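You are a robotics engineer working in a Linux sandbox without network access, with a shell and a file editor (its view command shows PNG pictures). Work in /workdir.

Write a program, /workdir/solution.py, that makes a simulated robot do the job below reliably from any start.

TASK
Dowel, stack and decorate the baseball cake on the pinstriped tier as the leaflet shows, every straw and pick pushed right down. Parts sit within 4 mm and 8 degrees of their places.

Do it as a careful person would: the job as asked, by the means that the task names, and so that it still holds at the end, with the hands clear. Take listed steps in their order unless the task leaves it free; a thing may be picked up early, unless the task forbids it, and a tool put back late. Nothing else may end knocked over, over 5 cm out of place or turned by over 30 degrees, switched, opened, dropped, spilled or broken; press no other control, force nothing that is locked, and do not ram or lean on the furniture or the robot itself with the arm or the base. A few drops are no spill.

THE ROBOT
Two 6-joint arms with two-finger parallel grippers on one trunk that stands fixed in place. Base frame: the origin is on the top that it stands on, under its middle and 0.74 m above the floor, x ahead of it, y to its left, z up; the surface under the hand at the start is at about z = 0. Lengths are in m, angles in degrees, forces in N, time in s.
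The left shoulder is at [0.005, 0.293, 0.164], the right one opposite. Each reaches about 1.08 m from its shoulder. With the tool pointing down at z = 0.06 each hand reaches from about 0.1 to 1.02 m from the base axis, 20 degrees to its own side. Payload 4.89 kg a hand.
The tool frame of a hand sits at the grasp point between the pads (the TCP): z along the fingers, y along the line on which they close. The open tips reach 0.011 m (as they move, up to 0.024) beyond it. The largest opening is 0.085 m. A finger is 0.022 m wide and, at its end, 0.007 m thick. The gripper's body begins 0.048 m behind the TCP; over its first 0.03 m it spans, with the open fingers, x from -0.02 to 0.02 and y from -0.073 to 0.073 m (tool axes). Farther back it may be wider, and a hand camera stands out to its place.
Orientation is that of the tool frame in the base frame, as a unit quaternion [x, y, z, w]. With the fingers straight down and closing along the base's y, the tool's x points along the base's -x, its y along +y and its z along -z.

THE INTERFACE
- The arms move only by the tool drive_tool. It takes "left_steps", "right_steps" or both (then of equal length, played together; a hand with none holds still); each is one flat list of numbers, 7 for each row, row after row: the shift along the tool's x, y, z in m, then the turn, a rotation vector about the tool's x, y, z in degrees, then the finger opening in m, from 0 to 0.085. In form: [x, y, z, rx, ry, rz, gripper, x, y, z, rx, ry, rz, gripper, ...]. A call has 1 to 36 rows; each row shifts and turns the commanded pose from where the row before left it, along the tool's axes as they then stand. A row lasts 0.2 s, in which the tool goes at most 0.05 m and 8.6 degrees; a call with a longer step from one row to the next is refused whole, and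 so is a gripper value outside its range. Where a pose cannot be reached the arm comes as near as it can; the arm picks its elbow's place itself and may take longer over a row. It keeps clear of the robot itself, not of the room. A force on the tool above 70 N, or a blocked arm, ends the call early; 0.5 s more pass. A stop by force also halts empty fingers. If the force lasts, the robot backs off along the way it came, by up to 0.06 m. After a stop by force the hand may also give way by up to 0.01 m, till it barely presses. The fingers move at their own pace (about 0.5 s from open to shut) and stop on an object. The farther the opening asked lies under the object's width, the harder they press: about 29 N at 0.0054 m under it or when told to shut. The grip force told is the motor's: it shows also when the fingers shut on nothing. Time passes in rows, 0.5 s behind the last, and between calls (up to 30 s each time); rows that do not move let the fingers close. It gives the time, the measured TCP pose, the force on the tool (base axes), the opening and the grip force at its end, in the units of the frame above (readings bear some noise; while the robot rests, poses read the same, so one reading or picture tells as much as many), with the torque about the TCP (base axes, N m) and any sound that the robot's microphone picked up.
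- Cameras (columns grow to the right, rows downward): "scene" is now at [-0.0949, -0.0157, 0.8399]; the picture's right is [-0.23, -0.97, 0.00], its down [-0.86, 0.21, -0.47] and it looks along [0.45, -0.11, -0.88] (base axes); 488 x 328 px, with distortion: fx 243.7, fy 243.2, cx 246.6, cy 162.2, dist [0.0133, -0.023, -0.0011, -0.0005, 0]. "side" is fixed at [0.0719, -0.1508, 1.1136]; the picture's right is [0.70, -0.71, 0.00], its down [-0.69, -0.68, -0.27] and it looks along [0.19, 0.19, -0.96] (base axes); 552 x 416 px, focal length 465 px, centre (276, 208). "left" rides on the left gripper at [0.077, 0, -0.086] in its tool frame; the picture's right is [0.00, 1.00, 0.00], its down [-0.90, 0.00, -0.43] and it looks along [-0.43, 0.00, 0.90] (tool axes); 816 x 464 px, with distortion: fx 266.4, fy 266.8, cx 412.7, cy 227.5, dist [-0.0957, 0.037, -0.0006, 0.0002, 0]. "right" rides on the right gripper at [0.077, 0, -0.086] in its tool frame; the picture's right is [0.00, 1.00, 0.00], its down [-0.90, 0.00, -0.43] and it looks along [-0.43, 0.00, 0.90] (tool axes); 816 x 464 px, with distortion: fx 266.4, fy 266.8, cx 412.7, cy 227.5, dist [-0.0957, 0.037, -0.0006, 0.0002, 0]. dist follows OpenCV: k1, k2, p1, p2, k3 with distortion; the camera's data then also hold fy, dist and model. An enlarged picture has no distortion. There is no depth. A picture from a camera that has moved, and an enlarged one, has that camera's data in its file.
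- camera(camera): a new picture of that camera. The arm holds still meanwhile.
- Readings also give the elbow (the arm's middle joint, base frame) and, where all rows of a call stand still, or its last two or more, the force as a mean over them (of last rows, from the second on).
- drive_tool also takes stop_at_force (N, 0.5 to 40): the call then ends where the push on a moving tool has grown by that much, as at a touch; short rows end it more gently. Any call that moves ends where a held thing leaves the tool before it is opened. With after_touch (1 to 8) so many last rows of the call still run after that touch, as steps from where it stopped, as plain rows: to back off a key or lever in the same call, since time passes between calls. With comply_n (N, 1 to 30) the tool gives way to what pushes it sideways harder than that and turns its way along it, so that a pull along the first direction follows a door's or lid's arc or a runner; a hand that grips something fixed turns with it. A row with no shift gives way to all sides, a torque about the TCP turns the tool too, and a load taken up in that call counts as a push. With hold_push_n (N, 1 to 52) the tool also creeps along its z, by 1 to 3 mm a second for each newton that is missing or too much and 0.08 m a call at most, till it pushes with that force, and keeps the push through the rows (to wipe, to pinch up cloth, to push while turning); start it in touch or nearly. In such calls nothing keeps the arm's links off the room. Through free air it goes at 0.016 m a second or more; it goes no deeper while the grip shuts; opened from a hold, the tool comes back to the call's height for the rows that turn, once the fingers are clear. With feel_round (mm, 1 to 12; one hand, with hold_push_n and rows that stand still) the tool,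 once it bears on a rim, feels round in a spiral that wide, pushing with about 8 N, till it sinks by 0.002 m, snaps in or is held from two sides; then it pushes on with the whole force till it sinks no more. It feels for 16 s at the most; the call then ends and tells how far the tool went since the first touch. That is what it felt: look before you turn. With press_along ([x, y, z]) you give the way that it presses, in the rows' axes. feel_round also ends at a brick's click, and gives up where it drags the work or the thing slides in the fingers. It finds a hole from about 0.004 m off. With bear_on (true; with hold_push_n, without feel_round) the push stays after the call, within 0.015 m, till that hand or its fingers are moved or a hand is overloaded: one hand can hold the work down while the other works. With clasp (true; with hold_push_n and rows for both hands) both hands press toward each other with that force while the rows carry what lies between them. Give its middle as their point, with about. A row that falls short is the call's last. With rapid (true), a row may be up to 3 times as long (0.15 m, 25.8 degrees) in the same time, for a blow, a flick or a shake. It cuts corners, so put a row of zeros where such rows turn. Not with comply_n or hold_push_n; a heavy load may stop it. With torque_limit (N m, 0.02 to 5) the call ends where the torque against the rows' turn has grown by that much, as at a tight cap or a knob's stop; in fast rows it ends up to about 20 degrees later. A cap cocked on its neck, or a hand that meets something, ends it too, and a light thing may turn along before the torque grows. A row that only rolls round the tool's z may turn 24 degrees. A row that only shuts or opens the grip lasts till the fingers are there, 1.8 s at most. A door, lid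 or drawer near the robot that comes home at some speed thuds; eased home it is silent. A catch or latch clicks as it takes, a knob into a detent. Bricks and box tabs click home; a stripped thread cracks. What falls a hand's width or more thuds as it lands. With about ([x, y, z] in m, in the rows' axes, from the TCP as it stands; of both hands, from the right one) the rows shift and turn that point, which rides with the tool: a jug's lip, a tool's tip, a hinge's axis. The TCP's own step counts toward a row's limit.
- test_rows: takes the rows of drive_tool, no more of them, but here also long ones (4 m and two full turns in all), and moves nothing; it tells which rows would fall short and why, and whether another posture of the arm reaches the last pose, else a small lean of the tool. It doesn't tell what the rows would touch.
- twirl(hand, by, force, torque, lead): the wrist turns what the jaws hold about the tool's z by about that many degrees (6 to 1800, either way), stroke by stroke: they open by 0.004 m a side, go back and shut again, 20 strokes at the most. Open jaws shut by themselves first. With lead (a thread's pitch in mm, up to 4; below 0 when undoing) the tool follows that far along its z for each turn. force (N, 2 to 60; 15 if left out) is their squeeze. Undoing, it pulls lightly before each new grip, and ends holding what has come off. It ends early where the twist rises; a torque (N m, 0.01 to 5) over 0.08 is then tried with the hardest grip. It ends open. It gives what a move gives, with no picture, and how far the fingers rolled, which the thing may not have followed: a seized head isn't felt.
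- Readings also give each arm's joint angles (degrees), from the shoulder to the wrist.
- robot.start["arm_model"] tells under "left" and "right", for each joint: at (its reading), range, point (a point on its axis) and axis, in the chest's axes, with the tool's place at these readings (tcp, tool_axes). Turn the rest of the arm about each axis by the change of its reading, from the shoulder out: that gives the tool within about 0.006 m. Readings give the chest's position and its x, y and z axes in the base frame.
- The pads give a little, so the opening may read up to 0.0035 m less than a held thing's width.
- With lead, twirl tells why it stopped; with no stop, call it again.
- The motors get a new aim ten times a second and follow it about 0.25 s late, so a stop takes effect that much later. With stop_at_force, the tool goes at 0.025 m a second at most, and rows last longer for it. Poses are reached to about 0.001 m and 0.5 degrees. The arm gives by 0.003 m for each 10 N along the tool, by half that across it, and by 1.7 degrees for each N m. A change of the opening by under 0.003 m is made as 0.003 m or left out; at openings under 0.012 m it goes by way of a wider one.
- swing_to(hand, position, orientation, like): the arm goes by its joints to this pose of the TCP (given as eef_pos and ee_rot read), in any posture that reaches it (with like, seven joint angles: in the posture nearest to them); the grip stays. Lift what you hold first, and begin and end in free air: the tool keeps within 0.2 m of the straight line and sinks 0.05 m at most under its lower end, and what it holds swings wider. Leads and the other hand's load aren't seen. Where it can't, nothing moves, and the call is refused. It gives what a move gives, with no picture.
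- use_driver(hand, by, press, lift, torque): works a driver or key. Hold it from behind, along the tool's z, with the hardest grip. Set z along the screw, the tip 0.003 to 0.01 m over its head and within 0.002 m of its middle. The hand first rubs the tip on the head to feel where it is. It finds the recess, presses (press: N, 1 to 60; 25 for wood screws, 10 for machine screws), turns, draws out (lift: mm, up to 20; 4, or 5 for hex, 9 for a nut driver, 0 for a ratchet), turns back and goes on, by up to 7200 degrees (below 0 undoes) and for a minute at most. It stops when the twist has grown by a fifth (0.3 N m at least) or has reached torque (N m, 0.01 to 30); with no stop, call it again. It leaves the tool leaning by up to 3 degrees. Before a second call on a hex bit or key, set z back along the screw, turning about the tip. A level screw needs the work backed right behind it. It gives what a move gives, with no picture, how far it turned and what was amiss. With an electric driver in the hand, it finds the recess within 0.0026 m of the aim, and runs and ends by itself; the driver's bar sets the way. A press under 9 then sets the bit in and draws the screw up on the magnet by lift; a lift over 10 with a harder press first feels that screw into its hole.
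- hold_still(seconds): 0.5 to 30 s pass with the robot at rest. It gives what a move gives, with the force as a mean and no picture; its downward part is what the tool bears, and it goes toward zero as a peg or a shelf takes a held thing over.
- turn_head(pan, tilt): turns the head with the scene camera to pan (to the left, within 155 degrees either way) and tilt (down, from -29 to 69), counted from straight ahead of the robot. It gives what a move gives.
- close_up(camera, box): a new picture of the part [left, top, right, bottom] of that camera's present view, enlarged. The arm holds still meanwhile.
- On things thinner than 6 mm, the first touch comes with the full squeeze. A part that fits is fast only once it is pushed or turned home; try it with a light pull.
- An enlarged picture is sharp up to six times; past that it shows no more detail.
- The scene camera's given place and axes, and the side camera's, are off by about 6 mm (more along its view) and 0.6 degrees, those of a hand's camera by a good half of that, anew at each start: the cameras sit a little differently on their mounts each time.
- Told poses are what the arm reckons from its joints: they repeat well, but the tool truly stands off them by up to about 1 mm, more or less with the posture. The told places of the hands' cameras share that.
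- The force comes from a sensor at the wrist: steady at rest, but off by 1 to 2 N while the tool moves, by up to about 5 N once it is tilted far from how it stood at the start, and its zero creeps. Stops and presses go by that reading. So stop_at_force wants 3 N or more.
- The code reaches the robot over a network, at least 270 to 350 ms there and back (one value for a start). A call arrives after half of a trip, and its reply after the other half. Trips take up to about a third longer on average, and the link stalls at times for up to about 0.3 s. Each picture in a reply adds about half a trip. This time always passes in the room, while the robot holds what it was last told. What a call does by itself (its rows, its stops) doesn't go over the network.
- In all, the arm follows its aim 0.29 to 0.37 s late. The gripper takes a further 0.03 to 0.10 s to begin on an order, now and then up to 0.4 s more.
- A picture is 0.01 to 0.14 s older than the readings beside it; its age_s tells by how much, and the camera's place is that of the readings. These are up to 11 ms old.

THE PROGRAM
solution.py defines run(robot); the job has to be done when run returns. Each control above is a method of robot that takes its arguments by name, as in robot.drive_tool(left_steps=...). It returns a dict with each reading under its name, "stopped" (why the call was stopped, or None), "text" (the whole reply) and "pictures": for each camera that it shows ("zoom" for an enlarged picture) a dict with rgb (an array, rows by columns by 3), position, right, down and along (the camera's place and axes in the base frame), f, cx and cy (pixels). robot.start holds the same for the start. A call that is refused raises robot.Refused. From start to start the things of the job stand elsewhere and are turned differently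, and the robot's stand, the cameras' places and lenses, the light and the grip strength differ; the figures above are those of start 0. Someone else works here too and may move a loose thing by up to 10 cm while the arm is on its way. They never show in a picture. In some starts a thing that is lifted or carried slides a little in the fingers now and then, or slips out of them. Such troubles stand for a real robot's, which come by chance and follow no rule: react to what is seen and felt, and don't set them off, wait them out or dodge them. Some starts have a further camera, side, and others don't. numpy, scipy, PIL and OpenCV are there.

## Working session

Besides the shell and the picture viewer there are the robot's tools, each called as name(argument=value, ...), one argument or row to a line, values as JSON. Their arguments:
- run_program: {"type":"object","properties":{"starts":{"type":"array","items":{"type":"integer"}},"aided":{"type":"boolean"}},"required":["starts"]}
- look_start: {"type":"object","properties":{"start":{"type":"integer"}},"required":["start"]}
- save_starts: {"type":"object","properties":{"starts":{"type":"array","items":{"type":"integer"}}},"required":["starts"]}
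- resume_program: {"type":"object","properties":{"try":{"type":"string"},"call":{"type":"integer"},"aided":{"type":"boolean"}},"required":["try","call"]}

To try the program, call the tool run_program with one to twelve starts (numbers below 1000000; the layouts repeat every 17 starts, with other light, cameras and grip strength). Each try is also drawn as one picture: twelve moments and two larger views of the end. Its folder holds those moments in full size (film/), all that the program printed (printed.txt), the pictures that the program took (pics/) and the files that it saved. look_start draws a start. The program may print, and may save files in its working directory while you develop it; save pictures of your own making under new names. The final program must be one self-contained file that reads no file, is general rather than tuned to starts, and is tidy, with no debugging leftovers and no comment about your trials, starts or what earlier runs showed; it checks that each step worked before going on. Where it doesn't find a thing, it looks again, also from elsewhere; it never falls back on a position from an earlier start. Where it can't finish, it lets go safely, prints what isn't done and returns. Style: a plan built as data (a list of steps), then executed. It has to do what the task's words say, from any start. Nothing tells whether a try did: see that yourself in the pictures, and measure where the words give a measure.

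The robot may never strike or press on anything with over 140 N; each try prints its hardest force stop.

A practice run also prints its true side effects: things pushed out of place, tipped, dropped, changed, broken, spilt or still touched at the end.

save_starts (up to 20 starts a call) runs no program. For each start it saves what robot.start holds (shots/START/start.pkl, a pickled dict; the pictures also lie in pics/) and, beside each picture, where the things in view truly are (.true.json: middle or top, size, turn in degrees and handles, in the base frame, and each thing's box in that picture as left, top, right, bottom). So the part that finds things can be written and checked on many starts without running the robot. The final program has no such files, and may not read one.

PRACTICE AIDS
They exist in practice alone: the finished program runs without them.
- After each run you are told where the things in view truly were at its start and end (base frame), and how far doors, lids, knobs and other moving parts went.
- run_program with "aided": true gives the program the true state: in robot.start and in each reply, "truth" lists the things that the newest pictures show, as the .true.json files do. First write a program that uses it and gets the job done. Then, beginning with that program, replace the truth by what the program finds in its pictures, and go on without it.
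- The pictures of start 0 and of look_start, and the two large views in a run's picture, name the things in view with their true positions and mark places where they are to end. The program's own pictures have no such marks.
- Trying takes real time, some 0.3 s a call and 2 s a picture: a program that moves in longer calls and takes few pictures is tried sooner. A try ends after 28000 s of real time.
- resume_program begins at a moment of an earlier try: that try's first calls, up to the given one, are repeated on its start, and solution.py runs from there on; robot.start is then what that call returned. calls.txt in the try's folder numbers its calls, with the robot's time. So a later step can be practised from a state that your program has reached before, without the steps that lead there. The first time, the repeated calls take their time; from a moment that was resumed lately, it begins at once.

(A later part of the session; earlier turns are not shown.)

View /workdir/runs/018_start24/film.png

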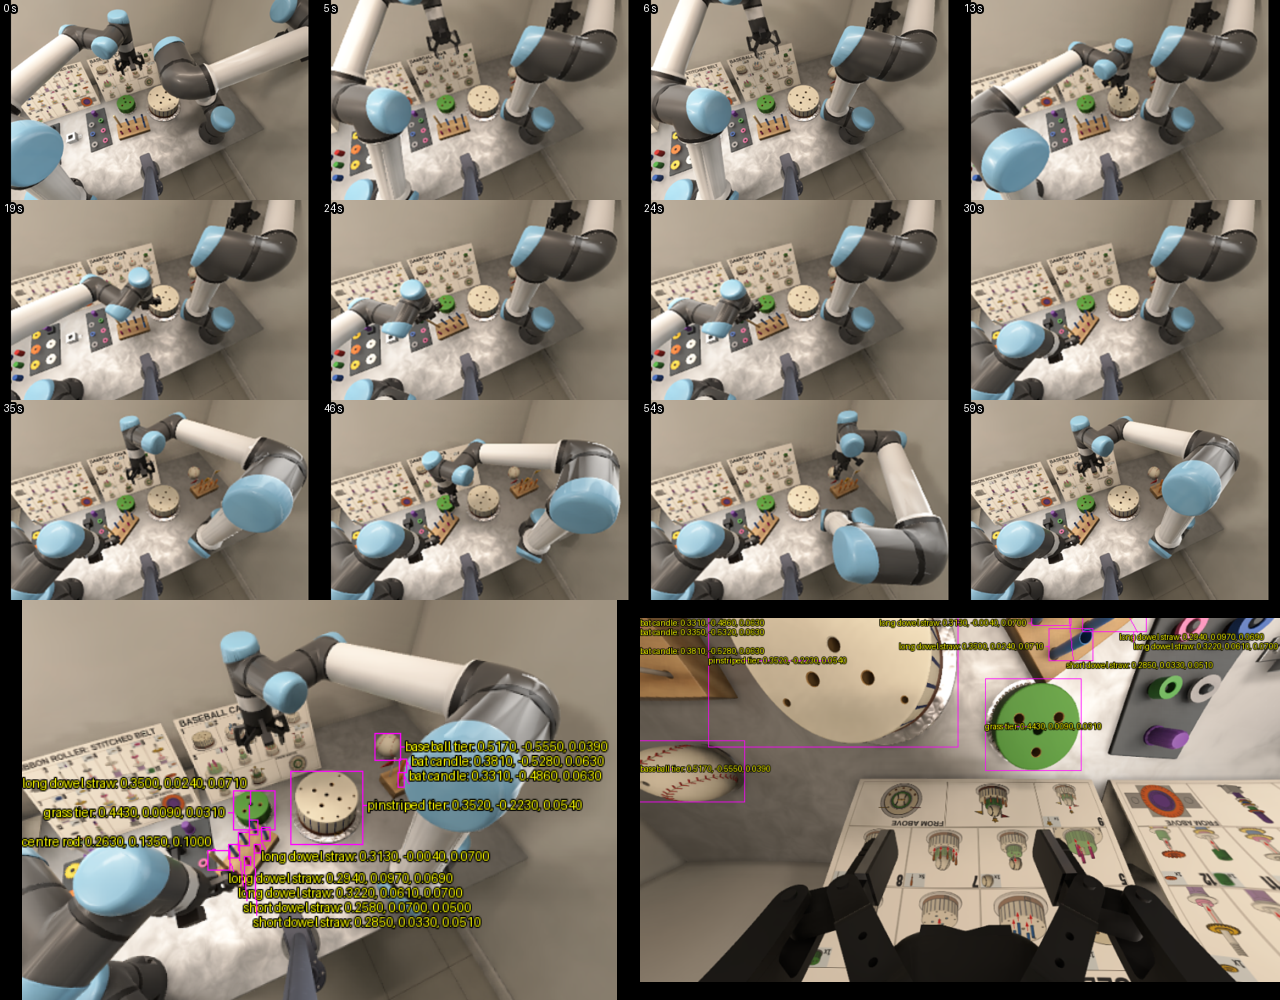

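```bash
cd /workdir; ls; ls src runs; wc -l src/*.py; cat src/p1_arm.py
```

```text
cam.py
e1.py
e10.py
e11.py
e12.py
e2.py
e3.py
e4.py
e5.py
e6.py
e7.py
e8.py
e9.py
lay.py
lib0.py
m1.py
mk.sh
ortho.py
pics
runs
shots
sim.py
solution.py
src
start0
t_fake.py
t_kin.py
t_plan.py
t_x.py
tile.py
v
runs:
002_start0
003_start6
004_start4
005_start0
006_start0
007_start0
008_start0
009_start0
010_start0
011_start0
012_start1
013_start1
014_start0
015_start0
015_start12
016_start4
017_start0
018_start17
018_start18
018_start19
018_start20
018_start21
018_start22
018_start23
018_start24
018_start25
018_start27
018_start29
018_start30

src:
dev.py
p1_arm.py
p2_kit.py
p3_motion.py
p4_view.py
truths.py
   40 src/dev.py
  306 src/p1_arm.py
   80 src/p2_kit.py
  300 src/p3_motion.py
  114 src/p4_view.py
    2 src/truths.py
  842 total
import itertools
from dataclasses import dataclass, field

import cv2
import numpy as np
from scipy.optimize import least_squares, minimize
from scipy.spatial.transform import Rotation

UP = np.array([0.0, 0.0, 1.0])


class Trouble(Exception):
    """A step did not work out."""


# ---------------------------------------------------------------- geometry

def wrap(degrees, period=360.0):
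    return (degrees + period / 2) % period - period / 2


def heading(vector):
    return float(np.degrees(np.arctan2(vector[1], vector[0])))


def toward(degrees):
    return np.array([np.cos(np.radians(degrees)), np.sin(np.radians(degrees)), 0.0])


def unit(vector):
    return vector / np.linalg.norm(vector, axis=-1, keepdims=True)


def at_height(point, z):
    return np.array([point[0], point[1], z])


def apart(a, b):
    """Distance as seen from above."""
    return float(np.hypot(a[0] - b[0], a[1] - b[1]))


def turn(axis, degrees):
    return Rotation.from_euler(axis, degrees, degrees=True).as_matrix()


def fingers_down(yaw, tilt=0.0):
    """Tool axes with the camera on the side `yaw`; `tilt` raises the camera over the fingers."""
    return turn('z', yaw) @ np.diag([1.0, -1.0, -1.0]) @ turn('y', tilt)


# ---------------------------------------------------------------- the arms

CAMERA = np.array([0.077, 0.0, -0.086])
HOUSING, UPPER_ARM, FOREARM, GRIPPER, LOAD = range(5)
LEAST_GAP = np.array([-0.001, 0.002, 0.002, 0.002, 0.002])


def finger_reach(opening):
    """How far the finger tips stand beyond the TCP."""
    return 0.024 - 0.013 * (opening / 0.085) ** 3


def gripper_balls(opening):
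    """Balls (x, y, z, radius) that cover the gripper, in the tool frame."""
    tip, half = finger_reach(opening), opening / 2
    balls = [(0, 0, -0.065, 0.02), (-0.042, 0, -0.122, 0.02), (0.055, 0, -0.12, 0.022)]
    for side in (1, -1):
        balls += [(0, side * (half + 0.004), tip - 0.009, 0.011),
                  (0, side * (half + 0.005), tip - 0.026, 0.012),
                  (0, side * (half + 0.014), tip - 0.045, 0.018),
                  (0, side * (half / 2 + 0.035), -0.048, 0.019),
                  (0, side * 0.055, -0.073, 0.02), (0, side * 0.027, -0.068, 0.021),
                  (0.02, side * 0.02, -0.103, 0.02), (-0.02, side * 0.02, -0.103, 0.02),
                  (-0.046, side * 0.008, -0.096, 0.016), (0.083, side * 0.009, -0.103, 0.022)]
    return np.array(balls)


class Arm:
    """Kinematics of one six-joint arm; the left one is the mirror image of the right."""

    SHOULDER = np.array([0.06, -0.42, 0.164])
    UPPER, FORE, SIDE, WRIST, TOOL = 0.425, 0.392, 0.134, 0.1, 0.242
    LOW = np.array([-165.0, -90.0, 10.0, -60.0, 15.0, -171.0])
    HIGH = np.array([165.0, 105.0, 159.0, 265.0, 165.0, 171.0])

    def __init__(self, name):
        self.name = name
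        self.mirror = np.array([1.0, 1.0 if name == 'right' else -1.0, 1.0])

    @staticmethod
    def _plane(q1):
        zero = np.zeros_like(q1)
        return (np.stack([np.cos(q1), np.sin(q1), zero], -1),
                np.stack([-np.sin(q1), np.cos(q1), zero], -1))

    @staticmethod
    def _lean(out, angle):
        return np.sin(angle)[:, None] * out + np.cos(angle)[:, None] * UP

    def solve(self, positions, axes):
        """Joint angles for tool poses; NaN where a pose is out of reach."""
        positions = np.atleast_2d(positions) * self.mirror
        axes = np.broadcast_to(axes, (len(positions), 3, 3))
        x, z = axes[:, :, 0] * self.mirror, axes[:, :, 2] * self.mirror
        wrist = positions - self.TOOL * z - self.SHOULDER
        radius = np.hypot(wrist[:, 0], wrist[:, 1])
        with np.errstate(invalid='ignore', divide='ignore'):
            q1 = np.arctan2(wrist[:, 1], wrist[:, 0]) - np.arcsin(self.SIDE / radius)
            out, side = self._plane(q1)
            q5 = np.arccos((z * side).sum(1))
            pitch = np.arctan2(-(z * out).sum(1), -z[:, 2])
            offset = self._lean(out, pitch + np.pi / 2)
            joint = wrist - self.WRIST * offset
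            u, v = (joint * out).sum(1), joint[:, 2]
            q3 = np.arccos((u * u + v * v - self.UPPER ** 2 - self.FORE ** 2)
                           / (2 * self.UPPER * self.FORE))
            q2 = np.arctan2(u, v) - np.arctan2(self.FORE * np.sin(q3),
                                               self.UPPER + self.FORE * np.cos(q3))
            q6 = np.arctan2((x * np.cross(offset, z)).sum(1), -(x * offset).sum(1))
            q = np.degrees(np.stack([q1, q2, q3, q2 + q3 - pitch, q5, q6], 1))
            q[~(((q >= self.LOW) & (q <= self.HIGH)).all(1) & (radius > 0.185))] = np.nan
        return q

    def _chain(self, joints):
        """The links as (from, to, radius, group), and the tool pose, for the right arm."""
        q1, q2, q3, q4, q5, q6 = np.radians(np.atleast_2d(joints)).T
        out, side = self._plane(q1)
        elbow = self.SHOULDER + self.UPPER * self._lean(out, q2)
        joint = elbow + self.FORE * self._lean(out, q2 + q3)
        offset = self._lean(out, q2 + q3 - q4 + np.pi / 2)
        wrist = joint + self.SIDE * side + self.WRIST * offset
        z = (np.sin(q5)[:, None] * self._lean(out, q2 + q3 - q4 + np.pi)
             + np.cos(q5)[:, None] * side)
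        x = np.sin(q6)[:, None] * np.cross(offset, z) - np.cos(q6)[:, None] * offset
        root, top = self.SHOULDER + 0.138 * side, elbow + 0.138 * side
        links = [(self.SHOULDER + 0.05 * side, root, 0.06, 2, HOUSING),
                 (root, root, 0.083, 1, HOUSING),
                 (0.85 * root + 0.15 * top, top, 0.08, 7, UPPER_ARM),
                 (elbow + 0.007 * side, joint + 0.007 * side, 0.06, 9, FOREARM),
                 (joint - 0.01 * side, joint + self.SIDE * side, 0.052, 4, FOREARM),
                 (wrist - 0.11 * offset, wrist + 0.005 * offset, 0.05, 4, FOREARM),
                 (wrist - 0.02 * z, wrist + 0.122 * z, 0.044, 5, GRIPPER)]
        return links, wrist + self.TOOL * z, x, z

    def poses(self, joints):
        _, tcp, x, z = self._chain(joints)
        x, z = x * self.mirror, z * self.mirror
        return tcp * self.mirror, np.stack([x, np.cross(z, x), z], -1)

    def body(self, joints, opening, load=None):
        """Balls that cover the arm and its load: centres for each posture, radii, groups."""
        links = self._chain(joints)[0]
        tcp, axes = self.poses(joints)
        centres, radii, groups = [], [], []
        for start, end, radius, count, group in links:
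            share = np.linspace(0, 1, count)[:, None]
            centres.append((start[:, None] * (1 - share) + end[:, None] * share) * self.mirror)
            radii += [radius] * count
            groups += [group] * count
        for balls, group in ((gripper_balls(opening), GRIPPER), (load, LOAD)):
            if balls is not None:
                centres.append(tcp[:, None] + balls[:, :3] @ axes.transpose(0, 2, 1))
                radii += list(balls[:, 3])
                groups += [group] * len(balls)
        return np.concatenate(centres, 1), np.array(radii), np.array(groups)

    def column(self):
        """The fixed column under the shoulder, as a post."""
        x, y, z = self.SHOULDER * self.mirror
        return post((x, y), 0.066, z + 0.07)


# ---------------------------------------------------------------- the room

def post(centre, radius, top, foot=0.0, rounding=0.0):
    """An upright cylinder with rounded edges."""
    return (centre[0], centre[1], radius, foot, top, rounding)


def gap_to_posts(points, posts):
    if not len(posts):
        return np.full(points.shape[:-1], np.inf)
    x, y, radius, foot, top, rounding = np.array(posts, np.float32).T
    points = points.astype(np.float32)[..., None]
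    across = np.hypot(points[..., 0, :] - x, points[..., 1, :] - y) - radius + rounding
    along = np.maximum(points[..., 2, :] - top, foot - points[..., 2, :]) + rounding
    gap = (np.hypot(np.maximum(across, 0), np.maximum(along, 0))
           + np.minimum(np.maximum(across, along), 0) - rounding)
    return gap.min(-1)


def gap_between(centres, radii, others, other_radii):
    """For each ball of each posture, the gap to the nearest of the other balls."""
    squares = ((centres ** 2).sum(-1)[..., None] + (others ** 2).sum(-1)[..., None, :]
               - 2 * centres @ np.swapaxes(others, -1, -2))
    return (np.sqrt(np.maximum(squares, 0)) - other_radii).min(-1) - radii


MAST = [post((0.0, 0.0), 0.055, 0.1), post((-0.03, 0.0), 0.028, 0.25), post((-0.055, 0.0), 0.032, 0.5),
        post((-0.09, 0.0), 0.035, 0.75), post((-0.1, 0.0), 0.12, 1.0, foot=0.72)]


@dataclass
class Room:
    """The fixed surroundings, as limits beyond which the bench is not known to be free."""
    right_wall: float = -9.0
    back_wall: float = 0.7
    leaflet_foot: float = 9.0
    leaflet_end: float = -9.0
    neighbour: float = 9.0

    def gap(self, points):
        x, y, z = np.moveaxis(points, -1, 0)
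        leaflet = np.maximum.reduce([0.89 * (self.leaflet_foot + 0.5 * z - x), z - 0.27,
                                     self.leaflet_end - y])
        tray = np.maximum.reduce([self.neighbour - y, z - 0.085, 0.2 - x])
        kit = np.maximum.reduce([self.neighbour + 0.15 - y, z - 0.2, 0.22 - x])
        return np.minimum.reduce([z, y - self.right_wall, self.back_wall - x, leaflet, tray, kit])


def densely(path):
    """Postures close together along a path."""
    return np.concatenate([np.linspace(a, b, int(abs(b - a)[:5].max() / 1.5 + abs(b - a)[5] / 8) + 2)
                           for a, b in zip(path, path[1:])])


@dataclass
class Space:
    """Everything that one arm has to keep clear of."""
    arm: Arm
    room: Room
    posts: list
    other: tuple = None

    def gaps(self, joints, opening, load=None):
        """The smallest gap of each group of links in each posture; some count for less."""
        joints = np.atleast_2d(joints)
        gaps = np.full((len(joints), LOAD + 1), -1.0)
        valid = np.flatnonzero(np.isfinite(joints).all(1))
        for chunk in np.array_split(valid, len(valid) // 300 + 1):
            if len(chunk):
                gaps[chunk] = self._gaps(*self.arm.body(joints[chunk], opening, load))
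        return gaps

    def _gaps(self, centres, radii, groups):
        gap = np.minimum(self.room.gap(centres), gap_to_posts(centres, self.posts + MAST)) - radii
        gap[:, groups == HOUSING] *= 2
        if self.other is not None:
            gap = np.minimum(gap, 0.6 * gap_between(centres, radii, *self.other) + 0.004)
        hand, trunk = groups >= GRIPPER, groups <= UPPER_ARM
        own = np.minimum(
            gap_between(centres[:, hand], radii[hand], centres[:, trunk], radii[trunk]),
            gap_to_posts(centres[:, hand], [self.arm.column()]) - radii[hand])
        gap[:, hand] = np.minimum(gap[:, hand], 0.7 * own + 0.004)
        return np.stack([gap[:, groups == g].min(1, initial=1.0) for g in range(LOAD + 1)], 1)

    def shoulder_gap(self, start, goals):
        """The smallest gap that the shoulder passes when the first joint turns to each goal."""
        turns = np.arange(-180, 181)
        centres, radii, groups = self.arm.body([(start + t, 0, 90, 90, 90, 0) for t in turns], 0.0)
        housing = groups == HOUSING
        gap = 2 * (gap_to_posts(centres[:, housing], self.posts) - radii[housing]).min(1)
        passed = np.r_[np.minimum.accumulate(gap[180::-1])[:0:-1], np.minimum.accumulate(gap[180:])]
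        passed = np.where(passed > gap[180] - 0.002, gap, passed)
        return np.interp(np.nan_to_num(goals) - start, turns, passed)

    def route(self, start, goal, opening, load=None):
        """A short list of postures with free straight joint moves between, and its spare room."""
        ends = self.gaps([start, goal], opening, load).min(0)
        wanted = np.minimum(ends - 0.002, [0.015, 0.015, 0.02, 0.025, 0.02])
        legs = {}

        def leg(a, b):
            key = (a.tobytes(), b.tobytes())
            if key not in legs:
                legs[key] = self.gaps(densely([a, b]), opening, load).min(0)
            return legs[key]

        best, best_slack = None, -np.inf
        for path in self._paths(start, goal):
            gaps = np.min([leg(a, b) for a, b in zip(path, path[1:])], axis=0)
            slack = (gaps - wanted)[1:].min() + 0.2 * min(gaps[HOUSING] - wanted[HOUSING], 0)
            if slack > best_slack and (gaps >= np.minimum(wanted, LEAST_GAP)).all():
                best, best_slack = path, slack
                if slack >= 0:
                    break
        return best, best_slack

    def _paths(self, start, goal):
        """Ways to try, the shortest first: direct, raised at either end, turning separately."""
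        paths = []
        for a, b in itertools.product([start] + self._above(start), [goal] + self._above(goal)):
            for middle in ([], [np.r_[b[0], a[1:]]], [np.r_[a[0], b[1:]]], [np.r_[a[:5], b[5]]],
                           [np.r_[b[:5], a[5]]]):
                path = [start, a, *middle, b, goal]
                paths.append([q for i, q in enumerate(path) if i == 0 or q is not path[i - 1]])
        return sorted(paths, key=lambda p: sum(abs(b - a).max() + 5 for a, b in zip(p, p[1:])))

    def _above(self, joints):
        """Postures with the tool higher up than in this one, also drawn in or pushed out."""
        (tcp,), (axes,) = self.arm.poses(joints)
        out = unit(at_height(tcp - self.arm.SHOULDER * self.arm.mirror, 0))
        places = [tcp + rise * UP + shift * out for rise, shift in
                  ((0.06, 0), (0.14, 0), (0.25, 0), (0.1, -0.08), (0.2, -0.2), (0.15, 0.12))]
        return [q for q in self.arm.solve(places, axes) if np.isfinite(q).all()]
```

```bash
cd /workdir; cat src/p2_kit.py src/p3_motion.py
```

```text
# ---------------------------------------------------------------- the kit

BASE_TOP, GRASS_TOP, BALL_TOP, RACK_TOP = 0.107, 0.062, 0.078, 0.05
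BALL_RADIUS, GRASS_RADIUS = 0.046, 0.058


def ring(radius, angles):
    return [radius * toward(angle) for angle in angles]


# Holes in a tier's own frame, whose x points to the front of the cake.
STRAW_HOLES = ring(0.0431, (135, -135, 45, -45))
CANDLE_HOLES = ring(0.086, (0, 32, -32, 64, -64))
PENNANT_HOLES = ring(0.085, (-126, 126))
GRASS_HOLES = ring(0.031, (180, 60, -60))
SLOTS = [np.array([along, across, 0.0]) for across in (0.023, -0.023)
         for along in (-0.069, -0.023, 0.023, 0.069)]


@dataclass
class Stick:
    """A kind of upright part; heights count from its lower end."""
    length: float
    width: float        # between the pads
    stem: float         # radius of the lower end
    racked: float       # height of the lower end in the rack
    sink: float         # how deep it goes into its hole
    grip: float         # height of the TCP on it
    flat: int = 0       # 0: round; else the angle after which it looks the same again


STICKS = {
    'long straw': Stick(0.0945, 0.012, 0.006, 0.02, 0.095, 0.0985),
    'short straw': Stick(0.058, 0.012, 0.006, 0.02, 0.058, 0.062),
    'rod': Stick(0.187, 0.012, 0.006, 0.005, 0.102, 0.18),
    'candle': Stick(0.086, 0.013, 0.003, 0.02, 0.03, 0.082),
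    'red pennant': Stick(0.137, 0.006, 0.003, 0.003, 0.03, 0.133, 360),
    'yellow pennant': Stick(0.137, 0.006, 0.003, 0.003, 0.03, 0.133, 360),
    'star': Stick(0.082, 0.008, 0.003, 0.02, 0.03, 0.076, 180),
}

# Rounded upright cylinders (x, y, radius, foot, top, rounding) that cover each thing.
FLAG = [(0.012, 0, 0.008, 0.11, 0.137, 0), (0.028, 0, 0.008, 0.118, 0.137, 0),
        (0.046, 0, 0.009, 0.125, 0.137, 0)]
SHAPES = {
    'base': [(0, 0, 0.101, 0, BASE_TOP, 0), (0, 0, 0.123, 0, 0.01, 0)],
    'grass': [(0, 0, GRASS_RADIUS, 0, GRASS_TOP, 0), (0, 0, 0.067, 0, 0.008, 0)],
    'ball': [(0, 0, 0.047, -0.015, 0.079, 0.047)],
    'rack': [(slot[0], slot[1], 0.032, 0, RACK_TOP, 0) for slot in SLOTS],
    **{kind: [(0, 0, stick.width / 2, 0, stick.length, 0)] for kind, stick in STICKS.items()},
}
SHAPES['red pennant'] += FLAG
SHAPES['yellow pennant'] += FLAG
SHAPES['star'] += [(side * 0.013, 0, 0.008, 0.043, 0.072, 0) for side in (1, -1)]


@dataclass(eq=False)
class Thing:
    kind: str
    foot: np.ndarray
    yaw: float = 0.0
    placed: bool = False

    def point(self, local, z=0.0):
        return self.foot + turn('z', self.yaw) @ np.asarray(local, float) + z * UP

    def posts(self):
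        return [post(self.point((x, y, 0)), radius, self.foot[2] + top, self.foot[2] + foot, rounding)
                for x, y, radius, foot, top, rounding in SHAPES[self.kind]]

    def as_load(self, position, axes):
        """Balls that cover the thing, in the frame of a tool that holds it at this pose."""
        balls = []
        for x, y, radius, foot, top, _ in self.posts():
            half = min(radius, (top - foot) / 2)
            for z in np.linspace(foot + half, top - half, int((top - foot) / max(radius, 0.012)) + 1):
                balls.append((*(axes.T @ (np.array([x, y, z]) - position)), radius))
        return np.array(balls)


# ---------------------------------------------------------------- moving

def eased(effort):
    """Where the rows end along a path, given the rows that it needs up to each of its points."""
    count = int(np.ceil(effort[-1])) + 2
    rise = np.arange(1, count + 1)
    speed = np.minimum(np.minimum(rise, rise[::-1]), 3)
    return np.interp(np.cumsum(speed) / speed.sum() * effort[-1], effort,
                     np.linspace(0, 1, len(effort)))


def rotation_between(a, b):
    """The turn from axes a to axes b, as a rotation vector in a's axes (degrees)."""
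    return Rotation.from_matrix(np.swapaxes(a, -1, -2) @ b).as_rotvec(degrees=True)


class Hand:
    """One arm with its gripper and camera."""

    def __init__(self, rig, name):
        self.rig, self.name, self.arm = rig, name, Arm(name)
        self.opening = float(np.clip(self.width, 0, 0.085))
        self.load = None
        self.mount = np.zeros(6)
        self.calibrated = False

    def _read(self, key):
        return np.array(self.rig.state[f'{self.name}_{key}'], float)

    position = property(lambda self: self._read('eef_pos'))
    axes = property(lambda self: Rotation.from_quat(self._read('ee_rot')).as_matrix())
    joints = property(lambda self: np.delete(self._read('joint angles'), 2))
    force = property(lambda self: self._read('wrist_force'))
    width = property(lambda self: float(self._read('grip_width')))
    squeeze = property(lambda self: float(self._read('grasp_force')))
    partner = property(lambda self: next(h for h in self.rig.hands if h is not self))

    def obstacle(self, joints=None):
        """The arm as balls, for the other arm to avoid."""
        centres, radii, _ = self.arm.body(self.joints if joints is None else joints,
                                          self.opening, self.load)
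        return centres.reshape(-1, 3), np.tile(radii, len(centres))

    def space(self, ignore=(), partner=True):
        posts = [p for thing in self.rig.things if thing not in ignore for p in thing.posts()]
        return Space(self.arm, self.rig.room, posts + [self.partner.arm.column()],
                     self.partner.obstacle() if partner else None)

    def straight(self, position, axes=None, step=0.03, start=None):
        """Rows (position, axes, opening) along a straight line."""
        origin, first = start[:2] if start else (self.position, self.axes)
        twist = np.zeros(3) if axes is None else rotation_between(first, axes)
        effort = max(np.linalg.norm(position - origin) / step, np.linalg.norm(twist) / 6, 1e-6)
        return [(origin + share * (position - origin),
                 first @ Rotation.from_rotvec(share * twist, degrees=True).as_matrix(), self.opening)
                for share in eased(np.array([0, effort]))]

    def along(self, path, pace=1.0):
        """Rows that follow a list of postures."""
        rows = []
        for a, b in zip(path, path[1:]):
            dense = np.linspace(a, b, 120)
            positions, axes = self.arm.poses(dense)
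            steps = np.maximum.reduce([
                np.linalg.norm(np.diff(positions, axis=0), axis=1) / 0.045,
                np.linalg.norm(rotation_between(axes[:-1], axes[1:]), axis=1) / 8,
                np.full(119, abs(b - a).max() / 119 / 9 + 1e-9)])
            shares = eased(np.r_[0, np.cumsum(steps)] / pace)
            rows += [(*pose, self.opening) for pose in zip(*self.arm.poses(a + np.outer(shares, b - a)))]
        return rows

    def follow(self, rows, settle=2, **options):
        """Drives through the rows; gives why it stopped early, or None."""
        return self.rig.drive({self: rows + rows[-1:] * settle}, **options)

    def line(self, position, axes=None, step=0.03, **options):
        return self.follow(self.straight(position, axes, step), **options)

    def way_to(self, joints, ignore=(), partner=True):
        return self.space(ignore, partner).route(self.joints, joints, self.opening, self.load)

    def travel(self, joints, ignore=(), pace=1.0):
        """Goes to a posture by a free way; the other arm makes way if it has to."""
        for _ in range(3):
            path, slack = self.way_to(joints, ignore)
            if slack < -0.003:
                alone, better = self.way_to(joints, ignore, partner=False)
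                if better > slack + 0.002:
                    self.partner.make_way(densely(alone)[::-3])
                    path, slack = self.way_to(joints, ignore)
            if path is None:
                raise Trouble(f'no free way for the {self.name} arm')
            stopped = self.follow(self.along(path, pace))
            if stopped:
                raise Trouble(stopped)
            if np.linalg.norm(self.arm.poses(joints)[0][0] - self.position) < 0.004:
                return
        raise Trouble(f'the {self.name} arm falls short of its goal')

    def grip(self, opening):
        self.opening = float(opening)
        return self.follow([(self.position, self.axes, self.opening)], settle=1)

    def rest_postures(self):
        grid = itertools.product(range(-60, 101, 16), (-50, -35, -20, -5, 10), (30, 55, 80, 105, 125))
        joints = np.array([(q1, q2, q3, q2 + q3, 90, np.clip(self.joints[5], -90, 90))
                           for q1, q2, q3 in grid], float)
        positions = self.arm.poses(joints)[0]
        reach = np.linalg.norm((positions * self.arm.mirror - Arm.SHOULDER)[:, :2], axis=1)
        ahead = Arm.UPPER * np.sin(np.radians(joints[:, 1])) + Arm.FORE * np.sin(np.radians(joints[:, 3]))
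        return joints[(positions[:, 2] > 0.38) & (reach > 0.2) & (ahead > 0.04)]

    def make_way(self, postures):
        """Moves clear of these postures of the other arm, if it is in their way."""
        needed = self.partner.obstacle(postures)

        def room_left(joints):
            centres, radii, _ = self.arm.body(joints, self.opening)
            return np.array([gap_between(c, radii, *needed).min() for c in centres])

        now = room_left(self.joints)[0]
        if now > 0.06:
            return
        space, rests = self.space(), self.rest_postures()
        floor = np.minimum(space.gaps(self.joints, self.opening)[0], 0.015) - 0.001
        rests = rests[(space.gaps(rests, self.opening) >= floor).all(1)]
        rests = rests[space.shoulder_gap(self.joints[0], rests[:, 0]) >= min(floor[HOUSING], 0.005)]
        room = room_left(rests)
        merit = np.minimum(room, 0.06) * 10 + np.minimum(room, 0.15) - abs(rests - self.joints).max(1) * 5e-4
        for index in [i for i in np.argsort(-merit) if room[i] > now + 0.005][:8]:
            path, _ = self.way_to(rests[index])
            if path is not None:
                stopped = self.follow(self.along(path))
                if stopped:
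                    raise Trouble(stopped)
                return


class Rig:
    """The robot, its newest readings, and what it knows of the bench."""

    def __init__(self, robot):
        self.robot, self.state = robot, dict(robot.start)
        self.room, self.things = Room(), []
        self.lenses = robot.start['pictures']
        self.left, self.right = self.hands = Hand(self, 'left'), Hand(self, 'right')

    def call(self, control, **arguments):
        try:
            reply = getattr(self.robot, control)(**arguments)
        except self.robot.Refused as refusal:
            raise Trouble(f'{control} refused: {refusal}') from refusal
        self.state.update(reply)
        return reply

    def drive(self, moves, **options):
        """Plays rows of poses for one hand or both; gives why it stopped early, or None."""
        count, steps = max(map(len, moves.values())), {}
        for hand, rows in moves.items():
            position, axes, steps[hand] = hand.position, hand.axes, []
            for goal, goal_axes, opening in rows + rows[-1:] * (count - len(rows)):
                steps[hand].append([*(axes.T @ (goal - position)),
                                    *rotation_between(axes, goal_axes), opening])
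                position, axes = goal, goal_axes
        for first in range(0, count, 36):
            chunk = {f'{hand.name}_steps': np.round(rows[first:first + 36], 6).ravel().tolist()
                     for hand, rows in steps.items()}
            stopped = self.call('drive_tool', **chunk, **options)['stopped']
            if stopped:
                return stopped
        return None

    def all(self, kind, placed=None):
        return [t for t in self.things if t.kind == kind and placed in (None, t.placed)]

    def the(self, kind):
        found = self.all(kind)
        if not found:
            raise Trouble(f'the {kind} has not been found')
        return found[0]


# ---------------------------------------------------------------- choosing how to stand

ROUND_YAWS = np.arange(0.0, 360.0, 10.0)
TILTS = (0, -8, 8, -16, 16, -24, 24, -32, 32)


@dataclass
class Visit:
    """An upright stroke of the tool, with what the camera has to see from its top."""
    spot: np.ndarray            # TCP at the lower end
    rise: float
    opening: float
    sights: list                # points that must be in view from the top
    ignore: list = field(default_factory=list)
    onto: Thing = None          # the finger tips may come right down to this thing
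    aside: float = 0.0          # the TCP stands this far from the spot toward the camera's side
    unseen: list = ()           # further things that do not count as hiding the sights

    def tcp(self, axes):
        return self.spot + self.aside * unit(axes[..., 0] * [1, 1, 0])

    def postures(self, arm, axes):
        """Joint angles by orientation and level."""
        levels = self.tcp(axes)[:, None] + np.outer(np.linspace(0, self.rise, 3), UP)
        return arm.solve(levels.reshape(-1, 3), np.repeat(axes, 3, axis=0)).reshape(len(axes), 3, 6)

    def costs(self, hand, axes, partner=True):
        """For each orientation: 0 with room to spare, rising as it gets tight; inf if blocked."""
        joints = self.postures(hand.arm, axes)
        space = hand.space(self.ignore, partner)
        shoulder = space.shoulder_gap(hand.joints[0], joints[:, 0, 0])
        if self.onto:
            space = hand.space([*self.ignore, self.onto], partner)
            space.posts += [(x, y, r, foot, top - 0.016, 0) for x, y, r, foot, top, _ in self.onto.posts()]
        gap = space.gaps(joints.reshape(-1, 6), self.opening).reshape(len(axes), 3, -1).min(1)
        gap[:, HOUSING] = np.minimum(gap[:, HOUSING], shoulder)
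        cost = ((np.maximum(0.015 - gap, 0) / 0.005) ** 2).sum(1)
        cost += np.maximum(30 - joints[:, :, 2].min(1), 0) / 10
        cost += np.maximum(abs(joints[:, :, 5]).max(1) - 155, 0) / 10
        cost[(gap < LEAST_GAP + 0.0005).any(1)] = np.inf
        space = hand.space([*self.ignore, *self.unseen], partner)
        for index in np.flatnonzero(np.isfinite(cost)):
            camera = self.tcp(axes[index]) + self.rise * UP + axes[index] @ CAMERA
            if not in_sight(space, joints[index, -1], camera, self.sights):
                cost[index] += 8
        return np.where(np.isfinite(cost), cost, np.inf)


def in_sight(space, joints, camera, targets):
    """Whether neither a thing nor an arm stands between the camera and the targets."""
    if not len(targets):
        return True
    rays = np.concatenate([np.linspace(camera, target, 24)[2:-2] for target in targets])
    centres, radii, groups = space.arm.body(joints, 0.0)
    arms = [(centres[0, groups <= UPPER_ARM], radii[groups <= UPPER_ARM])]
    arms += [space.other] if space.other is not None else []
    return (gap_to_posts(rays, space.posts).min() > 0.004
            and all(gap_between(rays, 0.0, *balls).min() > 0.005 for balls in arms))


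@dataclass
class Stance:
    """How one hand takes a thing and how it sets it down."""
    hand: Hand
    cost: float
    tilt: float
    pick_yaw: float
    place_yaw: float

    pick_axes = property(lambda self: fingers_down(self.pick_yaw, self.tilt))
    place_axes = property(lambda self: fingers_down(self.place_yaw, self.tilt))


def best_stance(hand, pick, place, yaws, turns, tilts, partner):
    """The cheapest stance; `turns` lists the allowed turns between the two, None for any."""
    best = None
    for tilt in tilts:
        if best and best.cost <= abs(tilt) / 12:
            break
        pick_axes = np.array([fingers_down(yaw, tilt) for yaw in yaws])
        pick_cost = pick.costs(hand, pick_axes, partner)
        if not np.isfinite(pick_cost).any():
            continue
        place_yaws = ROUND_YAWS if turns is None else np.add.outer(turns, yaws).ravel()
        place_axes = np.array([fingers_down(yaw, tilt) for yaw in place_yaws])
        cost = pick_cost[:, None] + place.costs(hand, place_axes, partner) + abs(tilt) / 12
        if turns is not None:
            cost[np.tile(np.eye(len(yaws)) == 0, len(turns))] = np.inf
        rolls = [np.nan_to_num(visit.postures(hand.arm, axes)[:, 0, 5])
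                 for visit, axes in ((pick, pick_axes), (place, place_axes))]
        cost += (abs(rolls[0] - hand.joints[5])[:, None] + abs(rolls[0][:, None] - rolls[1])) / 400
        i, j = np.unravel_index(np.argmin(cost), cost.shape)
        if np.isfinite(cost[i, j]) and (best is None or cost[i, j] < best.cost):
            best = Stance(hand, cost[i, j], tilt, yaws[i], place_yaws[j])
    return best


def choose_stance(hands, pick, place, yaws=ROUND_YAWS, turns=None, tilts=TILTS):
    """Chooses the hand and its stance, and has the other arm make way for it."""
    options = []
    for hand in hands:
        stance = best_stance(hand, pick, place, yaws, turns, tilts, partner=False)
        if stance:
            away = apart(pick.spot, Arm.SHOULDER * hand.arm.mirror)
            options.append((stance.cost + 3 * away, stance))
    found = []
    for _, stance in sorted(options, key=lambda option: option[0]):
        hand = stance.hand
        ends = [visit.postures(hand.arm, axes[None])[0]
                for visit, axes in ((pick, stance.pick_axes), (place, stance.place_axes))]
        hand.partner.make_way(np.concatenate([*ends, np.linspace(ends[0][-1], ends[1][-1], 8),
                                              np.linspace(hand.joints, ends[0][-1], 6)]))
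        stance = best_stance(hand, pick, place, yaws, turns, tilts, partner=True)
        if stance:
            return stance
    raise Trouble('no arm can get there')
```

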